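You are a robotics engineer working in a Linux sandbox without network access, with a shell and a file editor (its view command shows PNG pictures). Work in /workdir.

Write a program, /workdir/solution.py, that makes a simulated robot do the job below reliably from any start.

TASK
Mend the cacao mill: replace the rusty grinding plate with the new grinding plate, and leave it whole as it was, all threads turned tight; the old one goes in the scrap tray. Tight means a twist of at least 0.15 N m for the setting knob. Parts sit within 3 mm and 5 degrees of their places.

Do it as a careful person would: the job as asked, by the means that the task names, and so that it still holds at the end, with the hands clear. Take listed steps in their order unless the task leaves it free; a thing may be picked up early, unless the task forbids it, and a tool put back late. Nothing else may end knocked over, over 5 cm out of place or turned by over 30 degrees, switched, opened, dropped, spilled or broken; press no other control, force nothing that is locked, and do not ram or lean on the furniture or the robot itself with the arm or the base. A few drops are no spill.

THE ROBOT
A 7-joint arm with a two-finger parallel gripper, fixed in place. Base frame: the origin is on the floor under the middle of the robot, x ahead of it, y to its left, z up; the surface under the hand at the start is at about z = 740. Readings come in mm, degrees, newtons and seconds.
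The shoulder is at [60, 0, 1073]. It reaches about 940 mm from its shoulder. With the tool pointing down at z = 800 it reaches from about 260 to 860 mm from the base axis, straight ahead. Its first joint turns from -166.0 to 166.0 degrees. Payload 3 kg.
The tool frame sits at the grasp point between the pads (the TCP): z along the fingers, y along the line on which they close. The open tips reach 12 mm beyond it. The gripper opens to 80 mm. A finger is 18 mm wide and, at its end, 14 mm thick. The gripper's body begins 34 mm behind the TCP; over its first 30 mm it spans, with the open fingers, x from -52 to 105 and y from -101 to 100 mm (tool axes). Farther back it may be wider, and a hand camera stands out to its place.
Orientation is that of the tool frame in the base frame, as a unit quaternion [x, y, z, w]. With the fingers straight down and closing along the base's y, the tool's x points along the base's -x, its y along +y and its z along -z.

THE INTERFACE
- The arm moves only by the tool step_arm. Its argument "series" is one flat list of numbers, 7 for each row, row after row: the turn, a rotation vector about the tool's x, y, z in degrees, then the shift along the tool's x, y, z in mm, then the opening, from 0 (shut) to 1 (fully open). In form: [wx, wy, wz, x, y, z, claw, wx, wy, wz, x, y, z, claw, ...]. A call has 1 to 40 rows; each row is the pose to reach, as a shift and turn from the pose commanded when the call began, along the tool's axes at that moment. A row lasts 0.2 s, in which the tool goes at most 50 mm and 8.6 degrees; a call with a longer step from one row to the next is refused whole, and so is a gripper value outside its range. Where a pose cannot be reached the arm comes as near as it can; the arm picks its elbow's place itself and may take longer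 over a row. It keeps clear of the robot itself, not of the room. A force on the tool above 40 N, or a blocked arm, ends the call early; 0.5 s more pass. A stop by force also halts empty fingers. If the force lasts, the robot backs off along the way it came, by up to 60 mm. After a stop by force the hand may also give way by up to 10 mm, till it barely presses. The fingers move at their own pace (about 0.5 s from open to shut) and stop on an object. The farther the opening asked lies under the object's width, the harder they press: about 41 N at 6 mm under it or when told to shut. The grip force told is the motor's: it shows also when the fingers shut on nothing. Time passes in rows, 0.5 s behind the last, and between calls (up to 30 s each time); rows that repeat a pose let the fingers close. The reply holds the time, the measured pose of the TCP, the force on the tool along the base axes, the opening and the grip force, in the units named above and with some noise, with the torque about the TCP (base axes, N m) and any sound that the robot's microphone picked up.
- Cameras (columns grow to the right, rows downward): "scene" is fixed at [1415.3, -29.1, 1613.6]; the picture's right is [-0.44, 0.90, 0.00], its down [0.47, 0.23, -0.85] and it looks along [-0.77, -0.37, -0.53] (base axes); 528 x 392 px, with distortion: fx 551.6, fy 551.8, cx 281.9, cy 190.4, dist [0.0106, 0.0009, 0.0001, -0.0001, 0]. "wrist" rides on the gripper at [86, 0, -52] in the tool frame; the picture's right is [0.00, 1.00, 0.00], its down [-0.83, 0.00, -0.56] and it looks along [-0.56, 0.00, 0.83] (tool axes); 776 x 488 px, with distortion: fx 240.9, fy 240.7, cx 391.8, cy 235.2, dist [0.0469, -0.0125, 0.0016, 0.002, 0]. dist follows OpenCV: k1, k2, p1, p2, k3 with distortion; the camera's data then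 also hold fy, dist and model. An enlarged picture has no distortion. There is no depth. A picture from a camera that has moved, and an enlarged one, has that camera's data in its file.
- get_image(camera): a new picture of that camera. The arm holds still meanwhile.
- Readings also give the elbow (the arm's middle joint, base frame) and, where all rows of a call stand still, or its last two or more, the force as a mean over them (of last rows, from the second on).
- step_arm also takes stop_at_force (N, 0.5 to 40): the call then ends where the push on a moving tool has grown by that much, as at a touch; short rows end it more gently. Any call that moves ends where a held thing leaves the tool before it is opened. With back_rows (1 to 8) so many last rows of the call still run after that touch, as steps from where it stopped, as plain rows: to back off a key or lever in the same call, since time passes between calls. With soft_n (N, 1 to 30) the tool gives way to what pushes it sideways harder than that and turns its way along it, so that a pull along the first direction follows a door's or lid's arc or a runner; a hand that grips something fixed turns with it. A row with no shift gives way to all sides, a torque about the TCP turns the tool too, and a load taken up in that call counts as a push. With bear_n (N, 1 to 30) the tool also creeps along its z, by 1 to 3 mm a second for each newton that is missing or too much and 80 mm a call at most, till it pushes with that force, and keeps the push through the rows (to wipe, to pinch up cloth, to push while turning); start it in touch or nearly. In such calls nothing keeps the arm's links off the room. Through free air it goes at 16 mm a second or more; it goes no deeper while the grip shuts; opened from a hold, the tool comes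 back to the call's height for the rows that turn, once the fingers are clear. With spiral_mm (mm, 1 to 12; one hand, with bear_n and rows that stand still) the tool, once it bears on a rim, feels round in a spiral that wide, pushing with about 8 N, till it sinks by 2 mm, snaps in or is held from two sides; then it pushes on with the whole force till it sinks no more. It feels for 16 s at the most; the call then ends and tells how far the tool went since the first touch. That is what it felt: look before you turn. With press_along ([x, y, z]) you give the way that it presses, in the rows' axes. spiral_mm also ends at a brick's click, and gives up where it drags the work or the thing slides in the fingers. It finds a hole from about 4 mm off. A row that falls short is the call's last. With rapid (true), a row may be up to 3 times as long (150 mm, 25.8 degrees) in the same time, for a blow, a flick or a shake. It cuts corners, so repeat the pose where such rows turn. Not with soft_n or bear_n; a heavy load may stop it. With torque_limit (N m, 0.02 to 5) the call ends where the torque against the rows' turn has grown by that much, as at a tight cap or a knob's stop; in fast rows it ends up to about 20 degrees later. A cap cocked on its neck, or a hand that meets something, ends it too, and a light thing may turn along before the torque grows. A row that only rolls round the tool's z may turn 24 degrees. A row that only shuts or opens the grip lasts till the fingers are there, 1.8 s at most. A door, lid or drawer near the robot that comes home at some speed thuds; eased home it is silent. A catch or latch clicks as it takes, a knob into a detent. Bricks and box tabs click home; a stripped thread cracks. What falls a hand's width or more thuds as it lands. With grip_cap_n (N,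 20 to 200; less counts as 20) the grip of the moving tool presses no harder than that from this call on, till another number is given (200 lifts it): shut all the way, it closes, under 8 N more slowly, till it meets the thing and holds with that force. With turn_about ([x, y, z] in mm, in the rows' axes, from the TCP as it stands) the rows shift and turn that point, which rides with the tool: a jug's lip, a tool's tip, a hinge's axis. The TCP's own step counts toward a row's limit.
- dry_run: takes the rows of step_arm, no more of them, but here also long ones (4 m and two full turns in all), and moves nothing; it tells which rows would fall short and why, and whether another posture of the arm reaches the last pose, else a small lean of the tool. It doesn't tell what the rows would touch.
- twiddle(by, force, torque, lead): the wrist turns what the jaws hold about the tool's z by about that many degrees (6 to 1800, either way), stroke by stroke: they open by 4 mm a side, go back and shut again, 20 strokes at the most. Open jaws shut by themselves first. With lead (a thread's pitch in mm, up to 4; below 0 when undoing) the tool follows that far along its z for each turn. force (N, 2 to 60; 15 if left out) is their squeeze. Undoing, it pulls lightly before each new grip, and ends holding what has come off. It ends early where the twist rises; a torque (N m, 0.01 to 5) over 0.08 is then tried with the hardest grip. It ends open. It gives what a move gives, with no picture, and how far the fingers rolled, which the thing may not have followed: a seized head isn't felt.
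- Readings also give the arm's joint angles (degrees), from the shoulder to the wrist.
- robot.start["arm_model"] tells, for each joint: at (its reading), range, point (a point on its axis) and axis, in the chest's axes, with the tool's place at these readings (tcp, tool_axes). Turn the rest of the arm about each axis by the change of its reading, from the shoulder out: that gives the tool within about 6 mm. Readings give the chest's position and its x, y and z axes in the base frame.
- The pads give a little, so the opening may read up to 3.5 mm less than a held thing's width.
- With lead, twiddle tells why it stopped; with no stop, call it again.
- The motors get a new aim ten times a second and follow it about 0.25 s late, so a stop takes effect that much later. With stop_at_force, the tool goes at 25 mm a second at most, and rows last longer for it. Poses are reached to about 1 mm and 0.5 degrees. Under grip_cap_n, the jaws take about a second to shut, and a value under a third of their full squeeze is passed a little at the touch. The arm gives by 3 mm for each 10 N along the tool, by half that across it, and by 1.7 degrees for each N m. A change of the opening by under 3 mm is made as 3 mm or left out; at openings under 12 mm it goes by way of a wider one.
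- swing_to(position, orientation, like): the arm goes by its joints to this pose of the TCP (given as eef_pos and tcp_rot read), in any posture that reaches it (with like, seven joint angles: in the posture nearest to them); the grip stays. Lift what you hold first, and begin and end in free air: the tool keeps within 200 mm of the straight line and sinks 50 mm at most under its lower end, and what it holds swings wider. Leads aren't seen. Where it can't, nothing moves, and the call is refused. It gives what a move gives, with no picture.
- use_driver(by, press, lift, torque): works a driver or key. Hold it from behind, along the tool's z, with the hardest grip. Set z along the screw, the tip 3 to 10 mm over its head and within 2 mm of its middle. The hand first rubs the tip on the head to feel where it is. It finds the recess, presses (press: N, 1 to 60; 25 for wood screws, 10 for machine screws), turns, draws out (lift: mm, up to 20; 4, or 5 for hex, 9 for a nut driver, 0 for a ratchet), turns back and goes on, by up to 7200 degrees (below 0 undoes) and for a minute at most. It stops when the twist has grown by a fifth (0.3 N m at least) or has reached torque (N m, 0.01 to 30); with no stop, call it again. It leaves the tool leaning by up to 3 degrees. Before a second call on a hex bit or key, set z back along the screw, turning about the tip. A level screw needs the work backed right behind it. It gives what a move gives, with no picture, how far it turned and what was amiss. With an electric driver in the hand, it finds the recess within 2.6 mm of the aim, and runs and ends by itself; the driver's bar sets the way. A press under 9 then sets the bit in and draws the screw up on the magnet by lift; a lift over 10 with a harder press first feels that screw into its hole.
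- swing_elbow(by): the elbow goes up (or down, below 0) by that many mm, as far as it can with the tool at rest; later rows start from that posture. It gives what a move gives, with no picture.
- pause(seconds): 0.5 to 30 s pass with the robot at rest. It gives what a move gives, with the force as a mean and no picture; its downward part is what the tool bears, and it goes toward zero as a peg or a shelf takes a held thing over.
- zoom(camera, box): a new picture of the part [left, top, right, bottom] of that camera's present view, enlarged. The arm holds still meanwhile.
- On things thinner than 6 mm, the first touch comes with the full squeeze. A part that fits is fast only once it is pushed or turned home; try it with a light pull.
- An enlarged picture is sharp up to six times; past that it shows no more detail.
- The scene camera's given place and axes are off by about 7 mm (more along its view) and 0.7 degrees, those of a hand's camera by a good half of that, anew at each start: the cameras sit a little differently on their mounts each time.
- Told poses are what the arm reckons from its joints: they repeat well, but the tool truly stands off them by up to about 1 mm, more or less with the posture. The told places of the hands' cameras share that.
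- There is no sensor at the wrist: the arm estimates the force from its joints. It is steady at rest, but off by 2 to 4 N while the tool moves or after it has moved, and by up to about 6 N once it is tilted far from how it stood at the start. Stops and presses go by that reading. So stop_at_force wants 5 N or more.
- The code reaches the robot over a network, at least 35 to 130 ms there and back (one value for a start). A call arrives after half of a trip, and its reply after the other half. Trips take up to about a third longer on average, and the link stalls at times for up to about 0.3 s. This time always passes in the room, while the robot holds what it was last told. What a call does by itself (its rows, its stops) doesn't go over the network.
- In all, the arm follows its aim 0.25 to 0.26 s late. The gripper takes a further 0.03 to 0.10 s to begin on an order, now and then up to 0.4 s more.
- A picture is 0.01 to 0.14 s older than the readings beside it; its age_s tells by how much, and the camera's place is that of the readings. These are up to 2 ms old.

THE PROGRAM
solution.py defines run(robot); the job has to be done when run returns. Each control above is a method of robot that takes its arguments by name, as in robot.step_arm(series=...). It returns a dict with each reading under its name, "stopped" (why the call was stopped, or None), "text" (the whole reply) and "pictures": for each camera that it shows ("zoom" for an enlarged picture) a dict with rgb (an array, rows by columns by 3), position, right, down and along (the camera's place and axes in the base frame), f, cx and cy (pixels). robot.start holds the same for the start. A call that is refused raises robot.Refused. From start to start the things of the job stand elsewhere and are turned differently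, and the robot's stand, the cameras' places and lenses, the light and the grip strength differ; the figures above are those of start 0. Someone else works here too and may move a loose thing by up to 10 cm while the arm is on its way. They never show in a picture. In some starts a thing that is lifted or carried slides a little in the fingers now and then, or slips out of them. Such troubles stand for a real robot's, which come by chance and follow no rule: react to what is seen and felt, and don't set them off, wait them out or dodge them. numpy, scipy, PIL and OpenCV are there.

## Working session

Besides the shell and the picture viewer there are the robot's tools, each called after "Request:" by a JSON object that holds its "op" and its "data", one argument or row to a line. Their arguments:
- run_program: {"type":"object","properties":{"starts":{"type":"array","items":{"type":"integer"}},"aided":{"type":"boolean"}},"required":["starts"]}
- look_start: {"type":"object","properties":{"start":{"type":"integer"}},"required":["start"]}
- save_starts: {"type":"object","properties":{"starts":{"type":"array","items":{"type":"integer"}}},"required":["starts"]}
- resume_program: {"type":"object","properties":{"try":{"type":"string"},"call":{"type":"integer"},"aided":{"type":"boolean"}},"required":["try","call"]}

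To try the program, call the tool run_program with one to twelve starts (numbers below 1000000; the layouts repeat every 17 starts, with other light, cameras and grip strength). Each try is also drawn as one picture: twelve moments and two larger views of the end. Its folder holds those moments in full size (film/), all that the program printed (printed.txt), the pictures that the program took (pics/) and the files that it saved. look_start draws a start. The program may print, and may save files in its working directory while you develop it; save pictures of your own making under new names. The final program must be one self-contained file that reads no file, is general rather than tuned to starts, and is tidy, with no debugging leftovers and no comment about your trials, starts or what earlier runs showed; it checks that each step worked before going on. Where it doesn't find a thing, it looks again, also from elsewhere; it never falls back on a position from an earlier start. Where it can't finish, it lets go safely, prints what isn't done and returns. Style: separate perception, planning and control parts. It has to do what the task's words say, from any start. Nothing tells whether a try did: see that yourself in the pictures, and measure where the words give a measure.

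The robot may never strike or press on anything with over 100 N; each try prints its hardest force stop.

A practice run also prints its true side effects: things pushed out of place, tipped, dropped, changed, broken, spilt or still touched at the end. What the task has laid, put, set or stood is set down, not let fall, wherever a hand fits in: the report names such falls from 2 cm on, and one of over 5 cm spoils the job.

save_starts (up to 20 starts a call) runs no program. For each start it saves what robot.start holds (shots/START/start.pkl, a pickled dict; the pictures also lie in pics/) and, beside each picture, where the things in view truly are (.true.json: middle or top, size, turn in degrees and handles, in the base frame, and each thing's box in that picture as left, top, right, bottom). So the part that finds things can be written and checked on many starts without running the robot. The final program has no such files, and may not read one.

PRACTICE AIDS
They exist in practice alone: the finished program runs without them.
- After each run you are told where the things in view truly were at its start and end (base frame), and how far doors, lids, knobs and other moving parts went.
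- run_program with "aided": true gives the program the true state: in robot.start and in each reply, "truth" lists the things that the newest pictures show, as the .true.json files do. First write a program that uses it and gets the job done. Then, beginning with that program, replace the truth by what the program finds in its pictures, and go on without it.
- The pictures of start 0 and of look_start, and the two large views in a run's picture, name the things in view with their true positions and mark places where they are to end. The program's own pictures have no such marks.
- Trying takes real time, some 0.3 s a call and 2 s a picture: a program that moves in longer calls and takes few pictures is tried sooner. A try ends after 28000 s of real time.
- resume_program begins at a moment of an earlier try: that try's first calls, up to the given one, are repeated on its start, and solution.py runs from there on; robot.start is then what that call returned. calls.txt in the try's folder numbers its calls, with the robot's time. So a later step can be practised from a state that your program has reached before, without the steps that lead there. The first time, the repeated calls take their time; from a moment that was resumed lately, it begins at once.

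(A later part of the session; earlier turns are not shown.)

```bash
cd /workdir; cat dev/src/20_perception.py
```

```text
# =============================================================================================
# Perception
# =============================================================================================

class View:
    """A picture with its camera.  `mount` corrects the place that is told for the camera."""

    def __init__(self, picture, mount=Pose(), near=(), cast=(0, 0)):
        axes = np.column_stack([picture["right"], picture["down"], picture["along"]])
        self.camera = Pose(picture["position"], Rotation.from_matrix(axes).as_matrix()) @ mount
        self.focal = np.array([picture["f"], picture.get("fy", picture["f"])])
        self.centre = np.array([picture["cx"], picture["cy"]])
        self.distortion = np.array(picture.get("dist", np.zeros(5)), float)
        self.rgb = picture["rgb"]
        self.size = np.array(self.rgb.shape[1::-1])
        self.near = list(near)      # solids of the hand that are in the way
        self.cast = cast            # the camera's tint, to be taken off the hues

    def pixels(self, local):
        """Where points, given in the camera's frame, appear."""
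        x, y = np.moveaxis(local[..., :2] / np.maximum(local[..., 2:], 1e-3), -1, 0)
        k1, k2, p1, p2, _ = self.distortion
        r2 = np.minimum(x * x + y * y, 4.0)
        bulge = 1 + k1 * r2 + k2 * r2 * r2
        bent = [x * bulge + 2 * p1 * x * y + p2 * (r2 + 2 * x * x),
                y * bulge + 2 * p2 * x * y + p1 * (r2 + 2 * y * y)]
        return np.stack(bent, axis=-1) * self.focal + self.centre

    def project(self, points):
        return self.pixels(self.camera.inverse() @ points)

    def holds(self, pixels, border=2):
        return ((pixels > border) & (pixels < self.size - 1 - border)).all(axis=-1)

    def hides(self, points, solids):
        """Which points have the hand or one of the solids between them and the camera."""
        sight = (self.camera.p - points)[:, None]
        by_point = points[:, None] + np.linspace(0, 14.5, 60)[:, None] ** 2 * unit(sight)
        by_camera = self.camera.p - np.linspace(0, 0.5, 25)[:, None] * sight
        hidden = np.zeros(len(points), bool)
        for solid in (*solids, *self.near):
            hidden[~hidden] = solid.distance(by_point[~hidden]).min(axis=1) < -0.05
        for solid in self.near:
            hidden[~hidden] = solid.distance(by_camera[~hidden]).min(axis=1) < 1.0
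        return hidden

    def colours(self, points):
        """The tones at rows of points, and whether each point is in sight."""
        local = self.camera.inverse() @ points
        pixels = self.pixels(local)
        shown = self.holds(pixels) & (local[..., 2] > 25) & (self.sample(self.shaded, pixels) == 0)
        return self.sample(self.tones, pixels) - np.float32([0, *self.cast]), shown

    def hue(self, points):
        """The usual hue at the points that are in sight."""
        tones, shown = self.colours(points[None])
        return np.median(tones[shown if shown.any() else ~shown][:, 1:], axis=0)

    @staticmethod
    def sample(image, pixels):
        pixels = pixels.astype(np.float32)
        return cv2.remap(image, pixels[..., 0], pixels[..., 1], cv2.INTER_LINEAR,
                         borderMode=cv2.BORDER_REPLICATE)

    def shaded(self):
        """A mask of what the hand hides."""
        mask = np.zeros(self.rgb.shape[:2], np.uint8)
        for solid in self.near:
            local = self.camera.inverse() @ solid.corners()
            pixels = local[:, :2] / np.maximum(local[:, 2:], 3) * self.focal + self.centre
            cv2.fillConvexPoly(mask, cv2.convexHull(pixels.round().astype(np.int32)), 1)
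        return mask

    def tones(self):
        """Lightness and two hues, as logarithms, so that shade leaves the hues alone."""
        logs = cv2.GaussianBlur(np.log(self.rgb.astype(np.float32) + 15), (0, 0), 1.1)
        return logs @ np.float32([[1 / 3, 1, 0], [1 / 3, -1, -1], [1 / 3, 0, 1]])

    def slopes(self):
        weighted = self.tones * np.float32([1.0, 1.8, 1.5])
        return [cv2.Sobel(weighted, -1, *order, scale=1 / 8) for order in ((1, 0), (0, 1))]


class Trace:
    """The picture's edges that run beside the expected outline of a thing."""

    PEAKS = 5

    def __init__(self, view, thing, local, others, reach):
        """`local` is the thing's pose in the camera's frame; `reach` how far to look, in mm."""
        pose = view.camera @ local
        points, tangents = thing.outline(local.inverse().p)
        solids = [*thing.placed(pose), *others]
        seen = view.holds(view.pixels(local @ points)) & ((local @ points)[:, 2] > 25)
        seen[seen] = ~view.hides(pose @ points[seen], solids)
        self.view, self.points, tangents = view, points[seen], tangents[seen]
        self.base = view.pixels(local @ self.points)
        along = unit(view.pixels(local @ (self.points + 0.1 * tangents)) - self.base)
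        self.normals = along[:, ::-1] * [1, -1]
        self.scale = view.focal[0] / (local @ self.points)[:, 2]
        self.peaks = self.strengths = np.zeros((0, self.PEAKS))
        if seen.any():
            self.find_peaks(along, reach)

    def find_peaks(self, along, reach):
        half = math.ceil(reach * self.scale.max()) + 5
        steps = np.arange(-half, half + 1.0)
        across = self.base[:, None] + steps[:, None] * self.normals[:, None]
        by_x, by_y = (sum(self.view.sample(slope, across + side * along[:, None])
                          for side in (-2, 0, 2)) / 3 for slope in self.view.slopes)
        rise, run = (np.linalg.norm(by_x * way[:, None, :1] + by_y * way[:, None, 1:], axis=-1)
                     for way in (self.normals, along))
        sharp = rise - cv2.morphologyEx(rise, cv2.MORPH_OPEN, np.ones((1, 11), np.uint8))
        left, middle, right = rise[:, :-2], rise[:, 1:-1], rise[:, 2:]
        strength = np.maximum(sharp - run - 0.004, 0)[:, 1:-1] * (middle > left) * (middle >= right)
        place = steps[1:-1] + 0.5 * (right - left) / np.maximum(2 * middle - left - right, 1e-6)
        best = np.argsort(-strength, axis=1)[:, :self.PEAKS]
        strength = np.take_along_axis(strength, best, axis=1)
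        self.peaks = np.take_along_axis(place, best, axis=1) / self.scale[:, None]
        self.strengths = strength / (strength + 0.02)

    def offsets(self, local):
        """How far each outline point moves across the outline, in mm, for another pose."""
        moved = self.view.pixels(local @ self.points) - self.base
        return (moved * self.normals).sum(axis=1) / self.scale


class Fit:
    """Finds the unknowns that lay the outlines of things on the edges in the pictures.

    A sighting is (view, thing, other solids, place), where place(unknowns) gives the thing's
    pose in the camera's frame.  `spread` tells how far each unknown may be from `first`.
    """

    def __init__(self, sightings, spread, first=None, reach=None):
        self.sightings, self.spread = sightings, np.maximum(spread, 0.01)
        self.unknowns = np.zeros(len(spread)) if first is None else np.array(first, float)
        self.support = 0.0
        if reach and self.trace(reach):
            self.search(reach)
        for width in (0.9, 0.4):
            if self.trace(4 * width + 1):
                change, self.support = self.refine(np.zeros(len(spread)), (1.5 * width, width))
                self.unknowns = self.unknowns + change

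    def trace(self, reach):
        traces, slopes = [], []
        for view, thing, others, place in self.sightings:
            trace = Trace(view, thing, place(self.unknowns), others, reach)
            traces.append(trace)
            slopes.append(np.column_stack([trace.offsets(place(self.unknowns + step)) / 0.05
                                           for step in 0.05 * np.eye(len(self.spread))]))
        self.slopes = np.vstack(slopes)
        self.peaks = np.vstack([trace.peaks for trace in traces])
        self.strengths = np.vstack([trace.strengths for trace in traces])
        self.pixel = np.concatenate([1 / trace.scale for trace in traces])[:, None]
        return len(self.peaks) >= 20

    def agreement(self, changes, width):
        """For each change, outline point and peak: how well the peak agrees."""
        miss = self.peaks - (changes @ self.slopes.T)[..., None]
        return self.strengths * np.exp(-0.5 * miss ** 2 / (width ** 2 + 0.5 * self.pixel ** 2)), miss

    def search(self, reach):
        """Tries changes all over the spread, and follows the best few home."""
        changes = np.random.default_rng(0).uniform(-1, 1, (1500, len(self.spread))) * self.spread
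        changes[:300] *= np.linspace(0, 1, 300)[:, None]
        width = max(0.6, reach / 10)
        scores = np.concatenate([self.agreement(part, width)[0].max(axis=2).mean(axis=1)
                                 for part in np.split(changes, 15)])
        homes = [self.refine(changes[k], (width, 0.7 * width, 0.5)) for k in np.argsort(-scores)[:12]]
        self.unknowns = self.unknowns + max(homes, key=lambda home: home[1])[0]

    def refine(self, change, widths):
        prior = np.diag(1 / self.spread ** 2)
        for width in np.repeat(widths, 4):
            agreement, miss = self.agreement(change, width)
            shares = agreement ** 2
            pull = (shares * miss).sum(axis=1) / (shares.sum(axis=1) + 1e-12)
            weighted = self.slopes.T * agreement.max(axis=1) * 0.3 / (width ** 2 + self.pixel[:, 0] ** 2)
            change = change + np.linalg.solve(weighted @ self.slopes + prior,
                                              weighted @ pull - prior @ (self.unknowns + change))
        return change, float(self.agreement(change, 0.45)[0].max(axis=1).mean())


def refit(view, thing, pose, spread, others=(), reach=None):
    """The pose near `pose` that suits the picture best, and the share of its outline seen."""
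    back = view.camera.inverse()
    fit = Fit([(view, thing, others, lambda x: back @ pose.nudged(x))], spread, reach=reach)
    return pose.nudged(fit.unknowns), fit.support


def best_turn(view, thing, poses, others):
    """Like refit, for a thing that may be turned any way about its axis from any of the poses."""
    back, fits = view.camera.inverse(), []
    for pose, yaw in itertools.product(poses, np.arange(0, thing.symmetry, 10)):
        turned = pose.nudged((0, 0, 0, 0, 0, wrap(yaw, thing.symmetry)))
        fit = Fit([(view, thing, others, lambda x: back @ turned.nudged(x))],
                  (1, 1, 1, 0, 3 * (thing is CRANK), 8))
        fits.append((turned.nudged(fit.unknowns), fit.support, (fit.support - 0.3) * len(fit.peaks) ** 0.5))
    return max(fits, key=lambda fit: fit[2])[:2]


def best(fits):
    return max(fits, key=lambda fit: fit[1], default=(None, 0.0))


def likeness(view, marks, centres, yaw):
    """How well the colours suit the marks, for a level thing at each of the centres."""
    total = np.zeros(len(centres))
    for hue, inside, outside in marks:
        tones, shown = view.colours(centres[:, None] + np.vstack([inside, outside]) @ turn("z", -yaw))
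        off = np.linalg.norm(tones[..., -len(hue):] - hue, axis=-1)
        off = np.where(shown, off, np.median(off, axis=1, keepdims=True))
        has, lacks = np.sort(off[:, :len(inside)]), np.sort(off[:, len(inside):])
        contrast = lacks[:, :len(outside) * 3 // 4].mean(axis=1) - has[:, len(inside) // 4:].mean(axis=1)
        total += contrast * (shown.mean(axis=1) > 0.5)
    return total


def spot(view, marks, centres, yaws=(0,), count=4, allowed=None):
    """The likeliest level poses among the centres and yaws, each with its likeness."""
    centres = centres[view.holds(view.project(centres), -60)]
    if len(centres) == 0:
        return []
    scores = np.array([likeness(view, marks, centres, yaw) * (allowed(centres, yaw) if allowed else 1)
                       for yaw in yaws])
    turns, scores = scores.argmax(axis=0), scores.max(axis=0)
    found = []
    while len(found) < count and scores.max() > 0:
        k = int(scores.argmax())
        found.append((Pose.level(centres[k], yaws[turns[k]]), float(scores[k])))
        scores[np.linalg.norm(centres - centres[k], axis=1) < 25] = 0
    return found


def spot_mill(view, centres):
    """The rough pose of the whole mill, by its green stand and red knob, or None."""
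    lift = KNOB.seat * UP
    marks = STAND.marks + [(hue, has + lift, lacks + lift) for hue, has, lacks in KNOB.marks]
    pose, score = best(spot(view, marks, centres, range(0, 90, 10), count=1))
    return pose if score > 0.45 else None


def spot_leaflet(view, mill, before=None):
    """The pose of the leaflet that stands facing the mill, or None."""
    def faces_mill(centres, yaw):
        across, ahead, _ = ((mill.p - centres) @ turn("z", yaw)).T
        return (ahead > 100) & (np.abs(across) < 300)

    centres = grid(mill.p - BOARD_THICKNESS * UP, 480, 15)
    guesses = spot(view, LEAFLET.marks, centres, range(0, 360, 10), allowed=faces_mill)
    guesses += [(Pose.level(before.p, before.yaw), 0)] if before else []
    pose, support = best(refit(view, LEAFLET, guess, (30, 30, 1, 2, 0, 10), reach=45) for guess, _ in guesses)
    return pose if support > 0.38 else None


def colour_cast(view, mill):
    return view.hue(mill @ dots(square(95, 0), count=60)) + view.cast - WOOD


def is_wood(view, points, tolerance):
    tones, shown = view.colours(points)
    return shown & (np.linalg.norm(tones[..., 1:] - WOOD, axis=-1) < tolerance), shown


def board_edges(views, mill, step=4):
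    """The edges of the patch of bare wood that the mill stands on."""
    ticks = np.arange(-600, 601, step)
    points = mill @ np.dstack([*np.meshgrid(ticks, ticks), np.zeros((len(ticks),) * 2)])
    wood = np.any([is_wood(view, points, 0.07)[0] for view in views], axis=0).astype(np.uint8)
    _, patches = cv2.connectedComponents(cv2.morphologyEx(wood, cv2.MORPH_OPEN, np.ones((7, 7), np.uint8)))
    beside = patches[(patches > 0) & (np.linalg.norm(points - mill.p, axis=-1) < 150)]
    if len(beside) == 0:
        raise Trouble("the work board is not in sight")
    return ConvexHull(points[patches == np.bincount(beside).argmax()][:, :2]).equations


def calibrate(views, mill, others):
    """The hand camera's true mount and the stand's pose, from views of it from all round."""
    rows, shifts = [], []
    for view in views:
        pose, support = refit(view, STAND, mill, (14, 14, 14, 0, 0, 3), others, reach=20)
        rows.append(support ** 2 * np.c_[-view.camera.R, np.eye(3)[:, :2]])
        shifts.append(support ** 2 * (pose.p - mill.p))
    rough = np.linalg.lstsq(np.vstack(rows), np.concatenate(shifts), rcond=None)[0]
    mill = mill.shifted([*rough[3:], 0])

    def stand(x):
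        return mill.nudged([*x[6:9], 0, 0, x[9]])

    sightings = [(view, STAND, others, lambda x, told=view.camera: told.nudged(x[:6]).inverse() @ stand(x))
                 for view in views]
    fit = Fit(sightings, [5, 5, 5, 0.6, 0.6, 0.6, 10, 10, 1, 3], first=[*rough[:3]] + [0] * 7)
    return Pose().nudged(fit.unknowns[:6]), stand(fit.unknowns), fit.support


def hand_solids(tool, opening):
    """The fingers and the gripper's body, as far as they block the hand camera's sight."""
    solids = [Box((-30, -101, -100), (22, 101, -33), tool)]
    for side in (-1, 1):
        finger = tool @ Pose((0, side * opening / 2, 0), np.diag([1, side, 1]))
        solids += [Box((-10, -1, -12), (11, 16, 13), finger), Box((-12, 5, -22), (12, 28, 0), finger),
                   Box((-12, 14, -40), (14, 45, -15), finger)]
    return solids


class Eyes:
    """Takes pictures with the hand's camera and finds things in them."""

    SURE = 0.45

    def __init__(self, robot, arm, bench):
        self.robot, self.arm, self.bench = robot, arm, bench
        self.lens = View(robot.start["pictures"]["wrist"])
        self.told = arm.pose.inverse() @ self.lens.camera
        self.mount, self.cast = Pose(), (0, 0)

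    def view(self, picture, with_load=True):
        arm = self.arm
        near = hand_solids(arm.pose, arm.opening)
        if arm.held and with_load:
            near += arm.held.placed(arm.pose @ arm.hold)
        return View(picture, self.mount, near, self.cast)

    def scene(self):
        return View(self.robot.get_image(camera="scene")["pictures"]["scene"])

    def wide(self):
        return self.view(self.robot.get_image(camera="wrist")["pictures"]["wrist"])

    def close(self, thing, pose, slack, any_turn=False):
        """An enlarged picture of the thing at the pose, with `slack` mm to spare round it."""
        low, high = thing.bounds + [[-slack], [slack]]
        if any_turn:
            low, high = np.r_[-high[0], -high[0], low[2]], np.r_[high[0], high[0], high[2]]
        corners = Box(low, high, pose).corners()
        camera = self.arm.pose @ self.told @ self.mount
        size = self.lens.size
        pixels = np.clip(self.lens.pixels(camera.inverse() @ corners), 0, size)
        half = size / 2 * np.clip((np.ptp(pixels, axis=0) / size).max() * 0.9, 1 / 6, 0.98)
        middle = np.clip((pixels.min(axis=0) + pixels.max(axis=0)) / 2, half, size - half)
        reply = self.robot.zoom(camera="wrist", box=[int(v) for v in (*(middle - half), *(middle + half))])
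        return self.view(reply["pictures"]["zoom"], with_load=thing is not self.arm.held)

    def measure(self, thing, guesses, slack, any_turn=False):
        """The thing's pose, if it is within about `slack` mm of one of the guesses; else None."""
        view = self.close(thing, guesses[0], slack, any_turn)
        others = self.bench.obstacles(ignore=(RUNNER if thing is HOPPER else thing,))
        fits = []
        for guess in guesses:
            rock = 5 if guess.tilt > 8 else 0
            rise = 0 if thing is STAND else 4 if rock or len(guesses) > 1 else 1
            spread = (slack, slack, rise, rock, 4 if thing is CRANK else rock, 7 * bool(thing.symmetry))
            fits.append(refit(view, thing, guess, spread, others, reach=1.6 * slack))
        pose, support = best(fits)
        if any_turn and thing in (*PLATES, RUNNER, CRANK):
            threaded = guesses if len(guesses) > 1 and self.bench.on_spindle(guesses[0]) else []
            pose, support = best_turn(view, thing, [pose, *threaded], others)
        if thing in PLATES and (view.hue(pose @ thing.marks[0][1])[0] > 0.15) != (thing is OLD_PLATE):
            return None
        return pose if support > (0.35 if thing in (TRAY, STAND) else self.SURE) else None

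    def confirm(self, thing, slack=6, any_turn=False):
        """Measures a thing where it is believed to be.  Tells whether it is there."""
        pose = self.measure(thing, [self.bench.where[thing]], slack, any_turn)
        if pose:
            self.bench.note(thing, pose)
        return pose is not None

    def search(self, thing, near, radius):
        """Looks for a thing on the spindle and round `near`.  Tells whether it is found."""
        bench, view = self.bench, self.wide()
        yaws = range(0, round(thing.symmetry), 10) if thing in (STAND, TRAY, CRANK) else (0,)
        centres = grid(np.r_[near[:2], bench.level], radius, max(5, radius / 70, thing.bounds[1, 1] / 8))
        centres = centres[bench.margins(centres).min(axis=1) > -120]
        others = bench.obstacles(ignore=(thing, *bench.mill) if thing is STAND else (thing,))
        guesses = [guess for guess, _ in spot(view, thing.marks, centres, yaws, count=12)
                   if not view.hides(guess.p[None] + 15 * UP, others)[0]][:4]
        before = bench.where.get(thing, Pose())
        if thing.seat and apart(before.p, bench.where[STAND].p) < 60:
            guesses.insert(0, Pose.level(bench.where[STAND].p, before.yaw))
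        elif thing in (STAND, TRAY) and thing in bench.where:
            guesses.insert(0, before)
        for guess in guesses:
            yaw = before.yaw + (wrap(guess.yaw - before.yaw, thing.symmetry) if len(yaws) > 1 else 0)
            pose = self.measure(thing, bench.rests(thing, Pose.level(guess.p, yaw)), 12, any_turn=True)
            if pose:
                bench.note(thing, pose)
                return True
        return False

    def hopper(self, about):
        """The hopper's pose, straight or cocked on the runner's collar; or None."""
        return self.measure(HOPPER, [about] + [about @ cocked for cocked in COCKED], 4)

    def held_part(self):
        """How the held part sits in the fingers now, or None if it can't be made out."""
        part, hold, tool = self.arm.held, self.arm.hold, self.arm.pose
        view = self.close(part, tool @ hold, 8)
        back, others = (self.told @ self.mount).inverse(), self.bench.obstacles()

        def slid(x):
            return Pose().nudged((*x[:3], 0, x[3], 0)) @ hold.nudged((0, 0, 0, 0, 0, x[4]))

        straight, pitched = (Fit([(view, part, others, lambda x: back @ slid(x))],
                                 (6, 1.5, 6, pitch, 3 * (part in PLATES)), reach=12) for pitch in (0, 14))
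        fit = pitched if pitched.support > straight.support + 0.04 else straight
        return slid(fit.unknowns * (1, 0, 1, 1, 1)) if fit.support > self.SURE else None

    def is_bare(self, part, pose):
        """Whether the board is free where the part is to stand."""
        points = np.vstack([grid(pose @ (x, y, 0), radius + 15, 5) for x, y, radius in part.footprint])
        view = self.wide()
        wood, shown = is_wood(view, points[None], 0.15)
        shown &= ~view.hides(points, self.bench.obstacles()) & (self.bench.margins(points).min(axis=-1) > 6)
        return (shown & ~wood).sum() <= 0.1 * shown.sum()
```

```bash
cd /workdir; cat dev/src/30_planning.py dev/src/40_control.py
```

```text
# =============================================================================================
# Planning
# =============================================================================================

class Kinematics:
    """The arm's joints, from the robot's own model, and balls that cover its links."""

    HAND_LENGTH = 260.0

    def __init__(self, start):
        model = start["arm_model"]
        origin, axes = np.array(start["chest position"]), np.array(start["chest axes"])
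        self.at = np.array(model["at"], float)
        self.low, self.high = np.array(model["range"], float).T
        self.points = origin + np.array(model["point"]) @ axes
        self.axes = unit(np.array(model["axis"]) @ axes)
        self.tool = Pose(start["eef_pos"], Rotation.from_quat(start["tcp_rot"]).as_matrix())
        self.shoulder = self.points[0]
        elbow, wrist, flange = self.points[3], self.points[5], self.points[6]
        hinge, forearm, pitch, spin = self.axes[3:]
        balls = [(3, elbow + side * hinge, 62) for side in (-40, 40)]
        balls += [(4, wrist - back * forearm, 58) for back in (200, 260, 320)]
        balls += [(4, wrist - back * forearm + side * pitch, 45)
                  for back in (0, 60, 120) for side in (-60, 0, 60)]
        balls += [(5, wrist, 55)] + [(5, flange - back * spin, 56) for back in (50, 100, 130)]
        self.ball_links = [link for link, _, _ in balls]
        self.ball_centres = np.array([centre for _, centre, _ in balls])
        self.ball_radii = np.array([radius for _, _, radius in balls], float)

    def motions(self, joints):
        """How each link has moved from the model's posture, for rows of joint angles."""
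        R, p = np.tile(np.eye(3), (len(joints), 1, 1)), np.zeros((len(joints), 3))
        links = []
        for point, axis, change in zip(self.points, self.axes, np.radians(joints - self.at).T):
            step = Rotation.from_rotvec(change[:, None] * axis).as_matrix()
            p = p + np.einsum("nij,nj->ni", R, point - step @ point)
            R = R @ step
            links.append((R, p))
        return links

    def balls(self, joints):
        links = self.motions(joints)
        return np.stack([links[k][0] @ centre + links[k][1]
                         for k, centre in zip(self.ball_links, self.ball_centres)], axis=1)

    def bearing(self, point):
        return azimuth(point - self.shoulder)

    def middle_yaw(self, point):
        """The tool's yaw at a point, with the last joint in the middle of its travel."""
        return self.bearing(point) - (self.low[6] + self.high[6]) / 2

    def wound_yaw(self, pose):
        """The tool's yaw, counted within the travel of the last joint."""
        middle = self.middle_yaw(pose.p)
        return middle + wrap(pose.hand_angles[0] - middle)

    def solve(self, poses):
        """Elbow-up joint angles for the poses, and whether each one is reached."""
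        wrists = np.array([pose @ (0, 0, -self.HAND_LENGTH) for pose in poses])
        angles = np.array([pose.hand_angles for pose in poses])
        joints = np.tile([0.0, 25, 0, 100, 0, 55, 0], (len(poses), 1))
        joints[:, 0] = [self.bearing(pose.p) for pose in poses]
        joints[:, 6] = joints[:, 0] - [self.wound_yaw(pose) for pose in poses]
        rest = np.array([0, 0, 0.3, 0, 0.08, 0, 0])
        for share in np.clip(np.linspace(-0.2, 2.0, 26), 0, 1):
            axes = turn("ZYX", angles * [1, -share, share]) @ turn("y", 180)
            goal = wrists + self.HAND_LENGTH * axes[:, :, 2]
            links = self.motions(joints)
            R, p = links[-1]
            tcp = R @ self.tool.p + p
            twist = Rotation.from_matrix(axes @ (R @ self.tool.R).transpose(0, 2, 1)).as_rotvec()
            error = np.hstack([(goal - tcp) / 300, twist])
            jacobian = np.zeros((len(poses), 6, 7))
            for k, (R, p) in enumerate(links):
                axis = R @ self.axes[k]
                jacobian[:, :3, k] = np.cross(axis, tcp - (R @ self.points[k] + p)) / 300
                jacobian[:, 3:, k] = axis
            across = jacobian.transpose(0, 2, 1)
            inverse = across @ np.linalg.inv(jacobian @ across + 1e-3 * np.eye(6))
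            drift = -rest * np.radians(joints)
            error_left = error - np.einsum("nij,nj->ni", jacobian, drift)
            step = drift + np.einsum("nij,nj->ni", inverse, error_left)
            step /= np.maximum(1, np.abs(step).max(axis=1, keepdims=True) / 0.4)
            joints = np.clip(joints + np.degrees(step), self.low, self.high)
        return joints, np.linalg.norm(error, axis=1) < 0.012

    def strain(self, joints):
        """A cost for postures near a joint's end, a stretched elbow or a straight wrist."""
        room = np.minimum(joints - self.low, self.high - joints).min(axis=1)
        cost = (np.maximum(0, 35 - room) / 15) ** 2
        cost += (np.maximum(0, 65 - joints[:, 3]) / 20) ** 2
        cost += (np.maximum(0, 28 - np.hypot(joints[:, 5], 0.25 * joints[:, 4])) / 10) ** 2
        cost += (joints[:, 2] / 50) ** 2 + (joints[:, 4] / 120) ** 2
        return np.where((room < 8) | (joints[:, 3] < 31), np.inf, cost)


def hand_balls(opening):
    """Balls (x, y, z, radius in the tool frame) that cover the gripper and its camera."""
    balls = [(0, y, z, r) for y in range(-84, 85, 21) for z, r in ((-54, 21), (-78, 25), (-102, 30))]
    balls += [(-43, y, z, 12) for y in (-14, 0, 14) for z in (-54, -74)]
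    balls += [(92, 0, -66, 21), (58, 0, -83, 12)]
    for side in (-1, 1):
        balls += [(0, side * (opening / 2 + 5), 2, 12), (0, side * (opening / 2 + 14), -20, 14)]
    return np.array(balls, float)


def clearance(centres, radii, obstacles):
    """The least gap between balls (rows of them, one row for a pose) and the obstacles."""
    gap = np.full(centres.shape[:-1], 1e3)
    for obstacle in obstacles:
        gap = np.minimum(gap, obstacle.distance(centres) - radii)
    return gap.min(axis=-1)


class Planner:
    """Chooses grips, viewpoints, parking places and routes that are in reach and clear."""

    HAND_GAP, ARM_GAP, ROUTE_GAP = 3.0, 20.0, 22.0

    def __init__(self, kinematics, bench):
        self.kinematics, self.bench = kinematics, bench

    def hand_gaps(self, poses, balls, obstacles):
        centres = np.array([pose @ balls[:, :3] for pose in poses])
        return clearance(centres, balls[:, 3], obstacles)

    def arm_gaps(self, joints):
        balls = self.kinematics.balls(joints)
        return clearance(balls, self.kinematics.ball_radii, self.bench.obstacles())

    def costs(self, options, opening=80.0, ignore=()):
        """The cost of each option, a list of tool poses that all have to be taken."""
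        poses = [pose for option in options for pose in option]
        joints, reached = self.kinematics.solve(poses)
        hand = self.hand_gaps(poses, hand_balls(opening), self.bench.obstacles(ignore))
        arm = self.arm_gaps(joints)
        cost = self.kinematics.strain(joints)
        cost += 20 / np.clip(hand, 1, 40) + (np.maximum(0, 45 - arm) / 12) ** 2
        cost[~reached | (hand < self.HAND_GAP) | (arm < self.ARM_GAP)] = np.inf
        ends = np.cumsum([len(option) for option in options])
        return np.array([part.max() for part in np.split(cost, ends[:-1])])

    @staticmethod
    def cheapest(costs, what):
        if not np.isfinite(costs).any():
            raise Trouble(f"no clear way to {what}")
        return int(np.argmin(costs))

    def effort(self, poses, others):
        """A small cost for turning the hand from each pose to its counterpart."""
        yaw = self.kinematics.wound_yaw
        return np.array([abs(yaw(a) - yaw(b)) / 180 for a, b in zip(poses, others)])

    def viewpoints(self, point, distance, count, now, used=(), leans=(-40, -20, 0, 15),
                   facing=None, loaded=False):
        """Tool poses that show `point` clear of the fingers and their load, each from another side."""
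        sights = [(-14, 30), (-14, -30)] if loaded else [(-18, 0)] + [(-4, 0)] * (distance < 400)
        poses = []
        for yaw, lean, angles in itertools.product(range(0, 360, 15), leans, sights):
            R = Pose.hand((0, 0, 0), yaw, lean).R
            poses.append(Pose(point - R @ (CAMERA_AT + distance * turn("yx", angles) @ UP), R))
        costs = self.costs([[pose] for pose in poses]) + 0.3 * self.effort(poses, [now] * len(poses))
        costs[self.hand_gaps(poses, hand_balls(80), self.bench.obstacles()) < 30 + 70 * loaded] = np.inf
        if facing is not None:
            costs += [abs(wrap(pose.hand_angles[0] - facing)) / 30 for pose in poses]
        chosen = []
        for _ in range(count):
            repeats = [sum(3 * math.exp(-(pose.angle_to(other) / 70) ** 2) for other in (*used, *chosen))
                       for pose in poses]
            chosen.append(poses[self.cheapest(costs + repeats, "look")])
        return sorted(chosen, key=self.kinematics.wound_yaw)

    def handling(self, part, places, hands, opening=None):
        """The cost of each hand pose that takes up, or lets go of, the part at its place."""
        bench = self.bench
        ignore = bench.mill if bench.on_spindle(places[0]) else [RUNNER] * (part is HOPPER)
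        options = [[hand, hand.raised(bench.headroom(part, place))] for place, hand in zip(places, hands)]
        return self.costs(options, opening or part.opening, ignore=[part, *ignore])

    def grip(self, part, now, seats=()):
        """The best grip on an upright part, which also suits one of the seats; or None."""
        at = self.bench.where[part]
        if at.tilt > 8:
            return None
        hands = [Pose.hand(at @ (0, 0, part.grip_height + (part is RUNNER) * 0.1 * abs(lean)), at.yaw + yaw, lean)
                 for yaw in part.grip_yaws for lean in part.leans]
        costs = self.handling(part, [at] * len(hands), hands) + 0.3 * self.effort(hands, [now] * len(hands))
        costs += [abs(hand.hand_angles[1] - part.leans[0]) / 15 for hand in hands]
        if part is CRANK:
            costs[1] += 1
        later = []
        for seat in seats:
            fitting = [seat @ at.inverse() @ hand for hand in hands]
            later.append(self.handling(part, [seat] * len(hands), fitting) + self.effort(hands, fitting))
        costs += np.min(later, axis=0) if later else 0
        limit = np.inf if self.bench.on_spindle(at) or part is not NEW_PLATE else 12
        return hands[int(costs.argmin())] if costs.min() < limit else None

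    def any_grip(self, part, at):
        """A grip that serves to lay a tilted or awkwardly placed part down afresh."""
        middle = (0, 0, part.grip_height - 2 * (part in PLATES))
        angles = list(itertools.product(part.grip_yaws, range(-40, 31, 10)))
        hands = [at @ Pose.hand(middle, yaw, lean) for yaw, lean in angles]
        costs = self.handling(part, [at] * len(hands), hands, part.opening - 6)
        costs += [(lean / 25) ** 2 + abs(hand.hand_angles[2]) / 3 for hand, (_, lean) in zip(hands, angles)]
        return hands[self.cheapest(costs, f"take the {part.name}")]

    def parking(self, part, now, hold, taken=()):
        """A free place on the board for the held part, out of the way of the work."""
        bench, at = self.bench, now @ hold
        centres = grid(bench.where[STAND].p, 440, 20)
        obstacles = bench.obstacles() + [Drum(55, 0, 20, pose=pose) for pose in (*taken, bench.where[TRAY])]
        busy = [TRAY, NEW_PLATE] + [STAND] * (part in (RUNNER, *PLATES))
        crowding = sum((np.maximum(0, (200 if part is RUNNER else 150)
                                   - np.linalg.norm(centres - bench.where[thing].p, axis=1)) / 40) ** 2
                       for thing in busy if thing in bench.where)
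        reach = np.linalg.norm((centres - self.kinematics.shoulder)[:, :2], axis=1)
        feet, radii = np.array(part.footprint) * (1, 1, 0), np.array(part.footprint)[:, 2]
        options = []
        for spin in (0, 45, -45, 90, -90) if part in (CRANK, *PLATES) or at.tilt > 8 else (0,):
            points = centres[:, None] + feet @ turn("z", -at.yaw - spin)
            edge = (bench.margins(points).min(axis=-1) - radii).min(axis=1)
            gap = clearance(points + 5 * UP, radii, obstacles)
            costs = crowding + np.linalg.norm((centres - at.p)[:, :2], axis=1) / 150 + abs(spin) / 180
            costs += (np.maximum(0, 70 - gap) / 25) ** 2 + (np.maximum(0, 50 - edge) / 20) ** 2
            free = (edge > 15) & (gap > 20) & (reach > 330) & (reach < 830)
            options += [(cost, Pose.level(centre, at.yaw + spin)) for cost, centre in zip(costs[free], centres[free])]
        options = sorted(options, key=lambda option: option[0])[:400]
        if not options:
            raise Trouble(f"no free place for the {part.name}")
        costs, places = zip(*options)
        costs = costs + self.handling(part, places, [place @ hold.inverse() for place in places])
        return places[self.cheapest(costs, f"set the {part.name} down")]

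    def tray_place(self, part, now, hold, opening):
        tray = self.bench.where[TRAY]
        places = [Pose.level(tray @ (x, y, TRAY_FLOOR), yaw) for yaw in range(0, 360, 10)
                  for x in (-16, 0, 16) for y in (-16, 0, 16)]
        hands = [place @ hold.inverse() for place in places]
        costs = self.handling(part, places, hands, opening) + self.effort(hands, [now] * len(hands))
        costs += [apart(place.p, tray.p) / 20 for place in places]
        return places[int(costs.argmin())] if np.isfinite(costs).any() else None

    def seat(self, part, now, hold):
        """The seat that the held part can best be brought to, or None."""
        seats = self.bench.seats(part)
        hands = [seat @ hold.inverse() for seat in seats]
        costs = self.handling(part, seats, hands) + self.effort(hands, [now] * len(hands))
        return seats[int(costs.argmin())] if np.isfinite(costs).any() else None

    def route(self, start, start_yaw, goal, balls):
        """Tool poses along the shortest clear way: up, across (round a corner if need be), down."""
        first = np.r_[start.p, start_yaw, start.hand_angles[1:]]
        last = np.r_[goal.p, self.kinematics.wound_yaw(goal), goal.hand_angles[1:]]
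        obstacles = self.bench.obstacles() + [self.bench.table]
        end_gaps = np.minimum(self.hand_gaps([start, goal], balls, obstacles) - 2, 10)
        least_bend = min(50, self.kinematics.solve([start, goal])[0][:, 3].min() - 3)

        @functools.cache
        def clear(a, b):
            steps = np.linspace(a, b, 2 + int(self.rows(np.subtract(b, a)) * 2))
            poses = [Pose.hand(step[:3], *step[3:]) for step in steps]
            wanted = self.ROUTE_GAP
            for end, gap in zip((first, last), end_gaps):
                away = np.hypot(*(steps - end)[:, :2].T) + np.abs(steps - end)[:, 3:].sum(axis=1)
                wanted = np.minimum(wanted, gap + 0.15 * away)
            if (self.hand_gaps(poses, balls, obstacles) < wanted).any():
                return False
            joints, reached = self.kinematics.solve(poses[::-2])
            smooth = np.abs(np.diff(joints, axis=0)).max(initial=0) < 30
            return (smooth and reached.all() and joints[:, 3].min() > least_bend
                    and self.arm_gaps(joints).min() > self.ARM_GAP)

        up = np.r_[UP, 0, 0, 0]
        middle = (first + last) / 2
        outward = np.r_[heading(self.kinematics.bearing(middle[:3])), 0, 0, 0]
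        corners = [[]] + [[middle * [1, 1, 1, 1, lean, 1] + rise * up + out * outward]
                          for rise in (0, 60, 120, 200, 300) for out in (0, -70, -150, 70)
                          for lean in (1, 0)]
        lifts = (0, 20, 45, 80, 120, 170, 230)
        ways = [np.array([first, first + rise * up, *corner, last + fall * up, last])
                for corner in corners for rise in lifts for fall in lifts]
        ways.sort(key=lambda way: sum(map(self.rows, np.diff(way, axis=0))) + 4 * len(way))
        for way in ways:
            legs = [(tuple(a), tuple(b)) for a, b in zip(way, way[1:]) if (a != b).any()]
            if all(clear(a, b) for a, b in legs):
                return [pose for a, b in legs for pose in self.leg(np.array(a), np.array(b))]
        raise Trouble("no clear route")

    @staticmethod
    def rows(change):
        """How many rows a change of (x, y, z, yaw, lean, roll) takes at travelling speed."""
        return max(np.linalg.norm(change[:3]) / 28, np.abs(change[3:]).sum() / 7.5)

    def leg(self, first, last):
        """Poses from one (x, y, z, yaw, lean, roll) to another, easing in and out."""
        count = math.ceil(self.rows(last - first)) + 2
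        steps = np.minimum(np.minimum(np.arange(count) + 0.5, np.arange(count)[::-1] + 0.5), 2)
        shares = np.cumsum(steps) / steps.sum()
        return [Pose.hand(at[:3], *at[3:]) for at in first + shares[:, None] * (last - first)]


# =============================================================================================
# Control
# =============================================================================================

class Arm:
    """Moves the tool and works the fingers, and keeps the newest readings."""

    FULL_OPENING = 80.0
    TOUCH = 5.0

    def __init__(self, robot):
        self.robot = robot
        self.claw = 1.0
        self.held = self.hold = None    # the part in the fingers, and its pose in the tool frame
        self.read(robot.start)
        self.aim = self.pose

    def read(self, reply):
        self.pose = Pose(reply["eef_pos"], Rotation.from_quat(reply["tcp_rot"]).as_matrix())
        self.joints = np.array(reply["joint angles"], float)
        self.force = np.array(reply.get("mean force") or reply["ft_force"], float)
        self.opening = reply["opening"]
        self.stopped = reply["stopped"]
        if self.held and self.opening < self.held.width - 8:
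            part, self.held, self.aim = self.held, None, self.pose
            raise Slipped(part, self.pose @ self.hold)

    def follow(self, poses, **options):
        """Runs through the poses, one for a row.  Tells whether the last one was reached."""
        poses = list(poses)
        while poses:
            back, series, count = self.aim.inverse(), [], 0
            for pose in poses[:40]:
                row = back @ pose
                twist = Rotation.from_matrix(row.R).as_rotvec(degrees=True)
                if np.linalg.norm(twist) > 120:
                    break
                series += [*twist, *row.p, self.claw]
                count += 1
            self.read(self.robot.step_arm(series=[float(v) for v in series], **options))
            self.aim, poses = poses[count - 1], poses[count:]
            if self.stopped or np.linalg.norm(self.aim.p - self.pose.p) > 8:
                self.aim = self.pose
                return False
            if np.linalg.norm(self.force) < 7 and not options:
                self.aim = self.between(self.aim, self.pose, 0.3)
        return True

    @staticmethod
    def between(a, b, share):
        twist = Rotation.from_matrix(a.R.T @ b.R).as_rotvec()
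        return Pose(a.p + share * (b.p - a.p), a.R @ Rotation.from_rotvec(share * twist).as_matrix())

    def line(self, goal, step=12.0, **options):
        """A straight move, `step` mm for a row."""
        count = max(1, math.ceil(np.linalg.norm(goal.p - self.aim.p) / step),
                    math.ceil(self.aim.angle_to(goal) / 5))
        poses = [self.between(self.aim, goal, (k + 1) / count) for k in range(count)]
        return self.follow(poses + [goal], **options)

    def settle(self, goal, within=0.45):
        """Trims the aim till the measured pose is at the goal."""
        self.line(goal)
        for _ in range(4):
            if np.linalg.norm(goal.p - self.pose.p) < within and goal.angle_to(self.pose) < 0.3:
                break
            self.line(goal)

    def feel(self, goal, step=2.0, force=TOUCH):
        """Moves toward the goal till something is in the way.  Tells whether it got there."""
        for _ in range(8):
            before = self.pose.p
            if self.line(goal, step, stop_at_force=force):
                return True
            if np.linalg.norm(self.pose.p - before) < 1.0:
                break
        return False

    def spiral(self, width, force=8.0):
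        """Presses straight down and feels round for a hole."""
        along = [float(v) for v in self.aim.R.T @ -UP]
        self.follow([self.aim] * 10, bear_n=force, spiral_mm=width, press_along=along)
        self.aim = self.pose

    def roll(self, by):
        """Turns the upright hand about its own axis, anticlockwise as seen from above."""
        count = math.ceil(abs(by) / 20) + 1
        poses = [self.aim.nudged((0, 0, 0, 0, 0, -by * (k + 1) / count)) for k in range(count)]
        self.follow(poses + poses[-1:])

    def jaws(self, opening):
        """Opens the fingers that wide, which lets go of what they held."""
        self.held = None
        self.claw = float(np.clip(opening / self.FULL_OPENING, 0, 1))
        self.follow([self.aim] * 4)

    def shut(self):
        self.claw = 0.0
        self.follow([self.aim] * 4)

    def twiddle(self, **options):
        """Turns what is between the fingers, stroke by stroke.  Tells why it ended early."""
        reply = self.robot.twiddle(**options)
        self.read(reply)
        self.aim = self.pose
        self.claw = 0.0 if reply["finger_force"] > 5 else self.opening / self.FULL_OPENING
        return self.stopped or ""
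```

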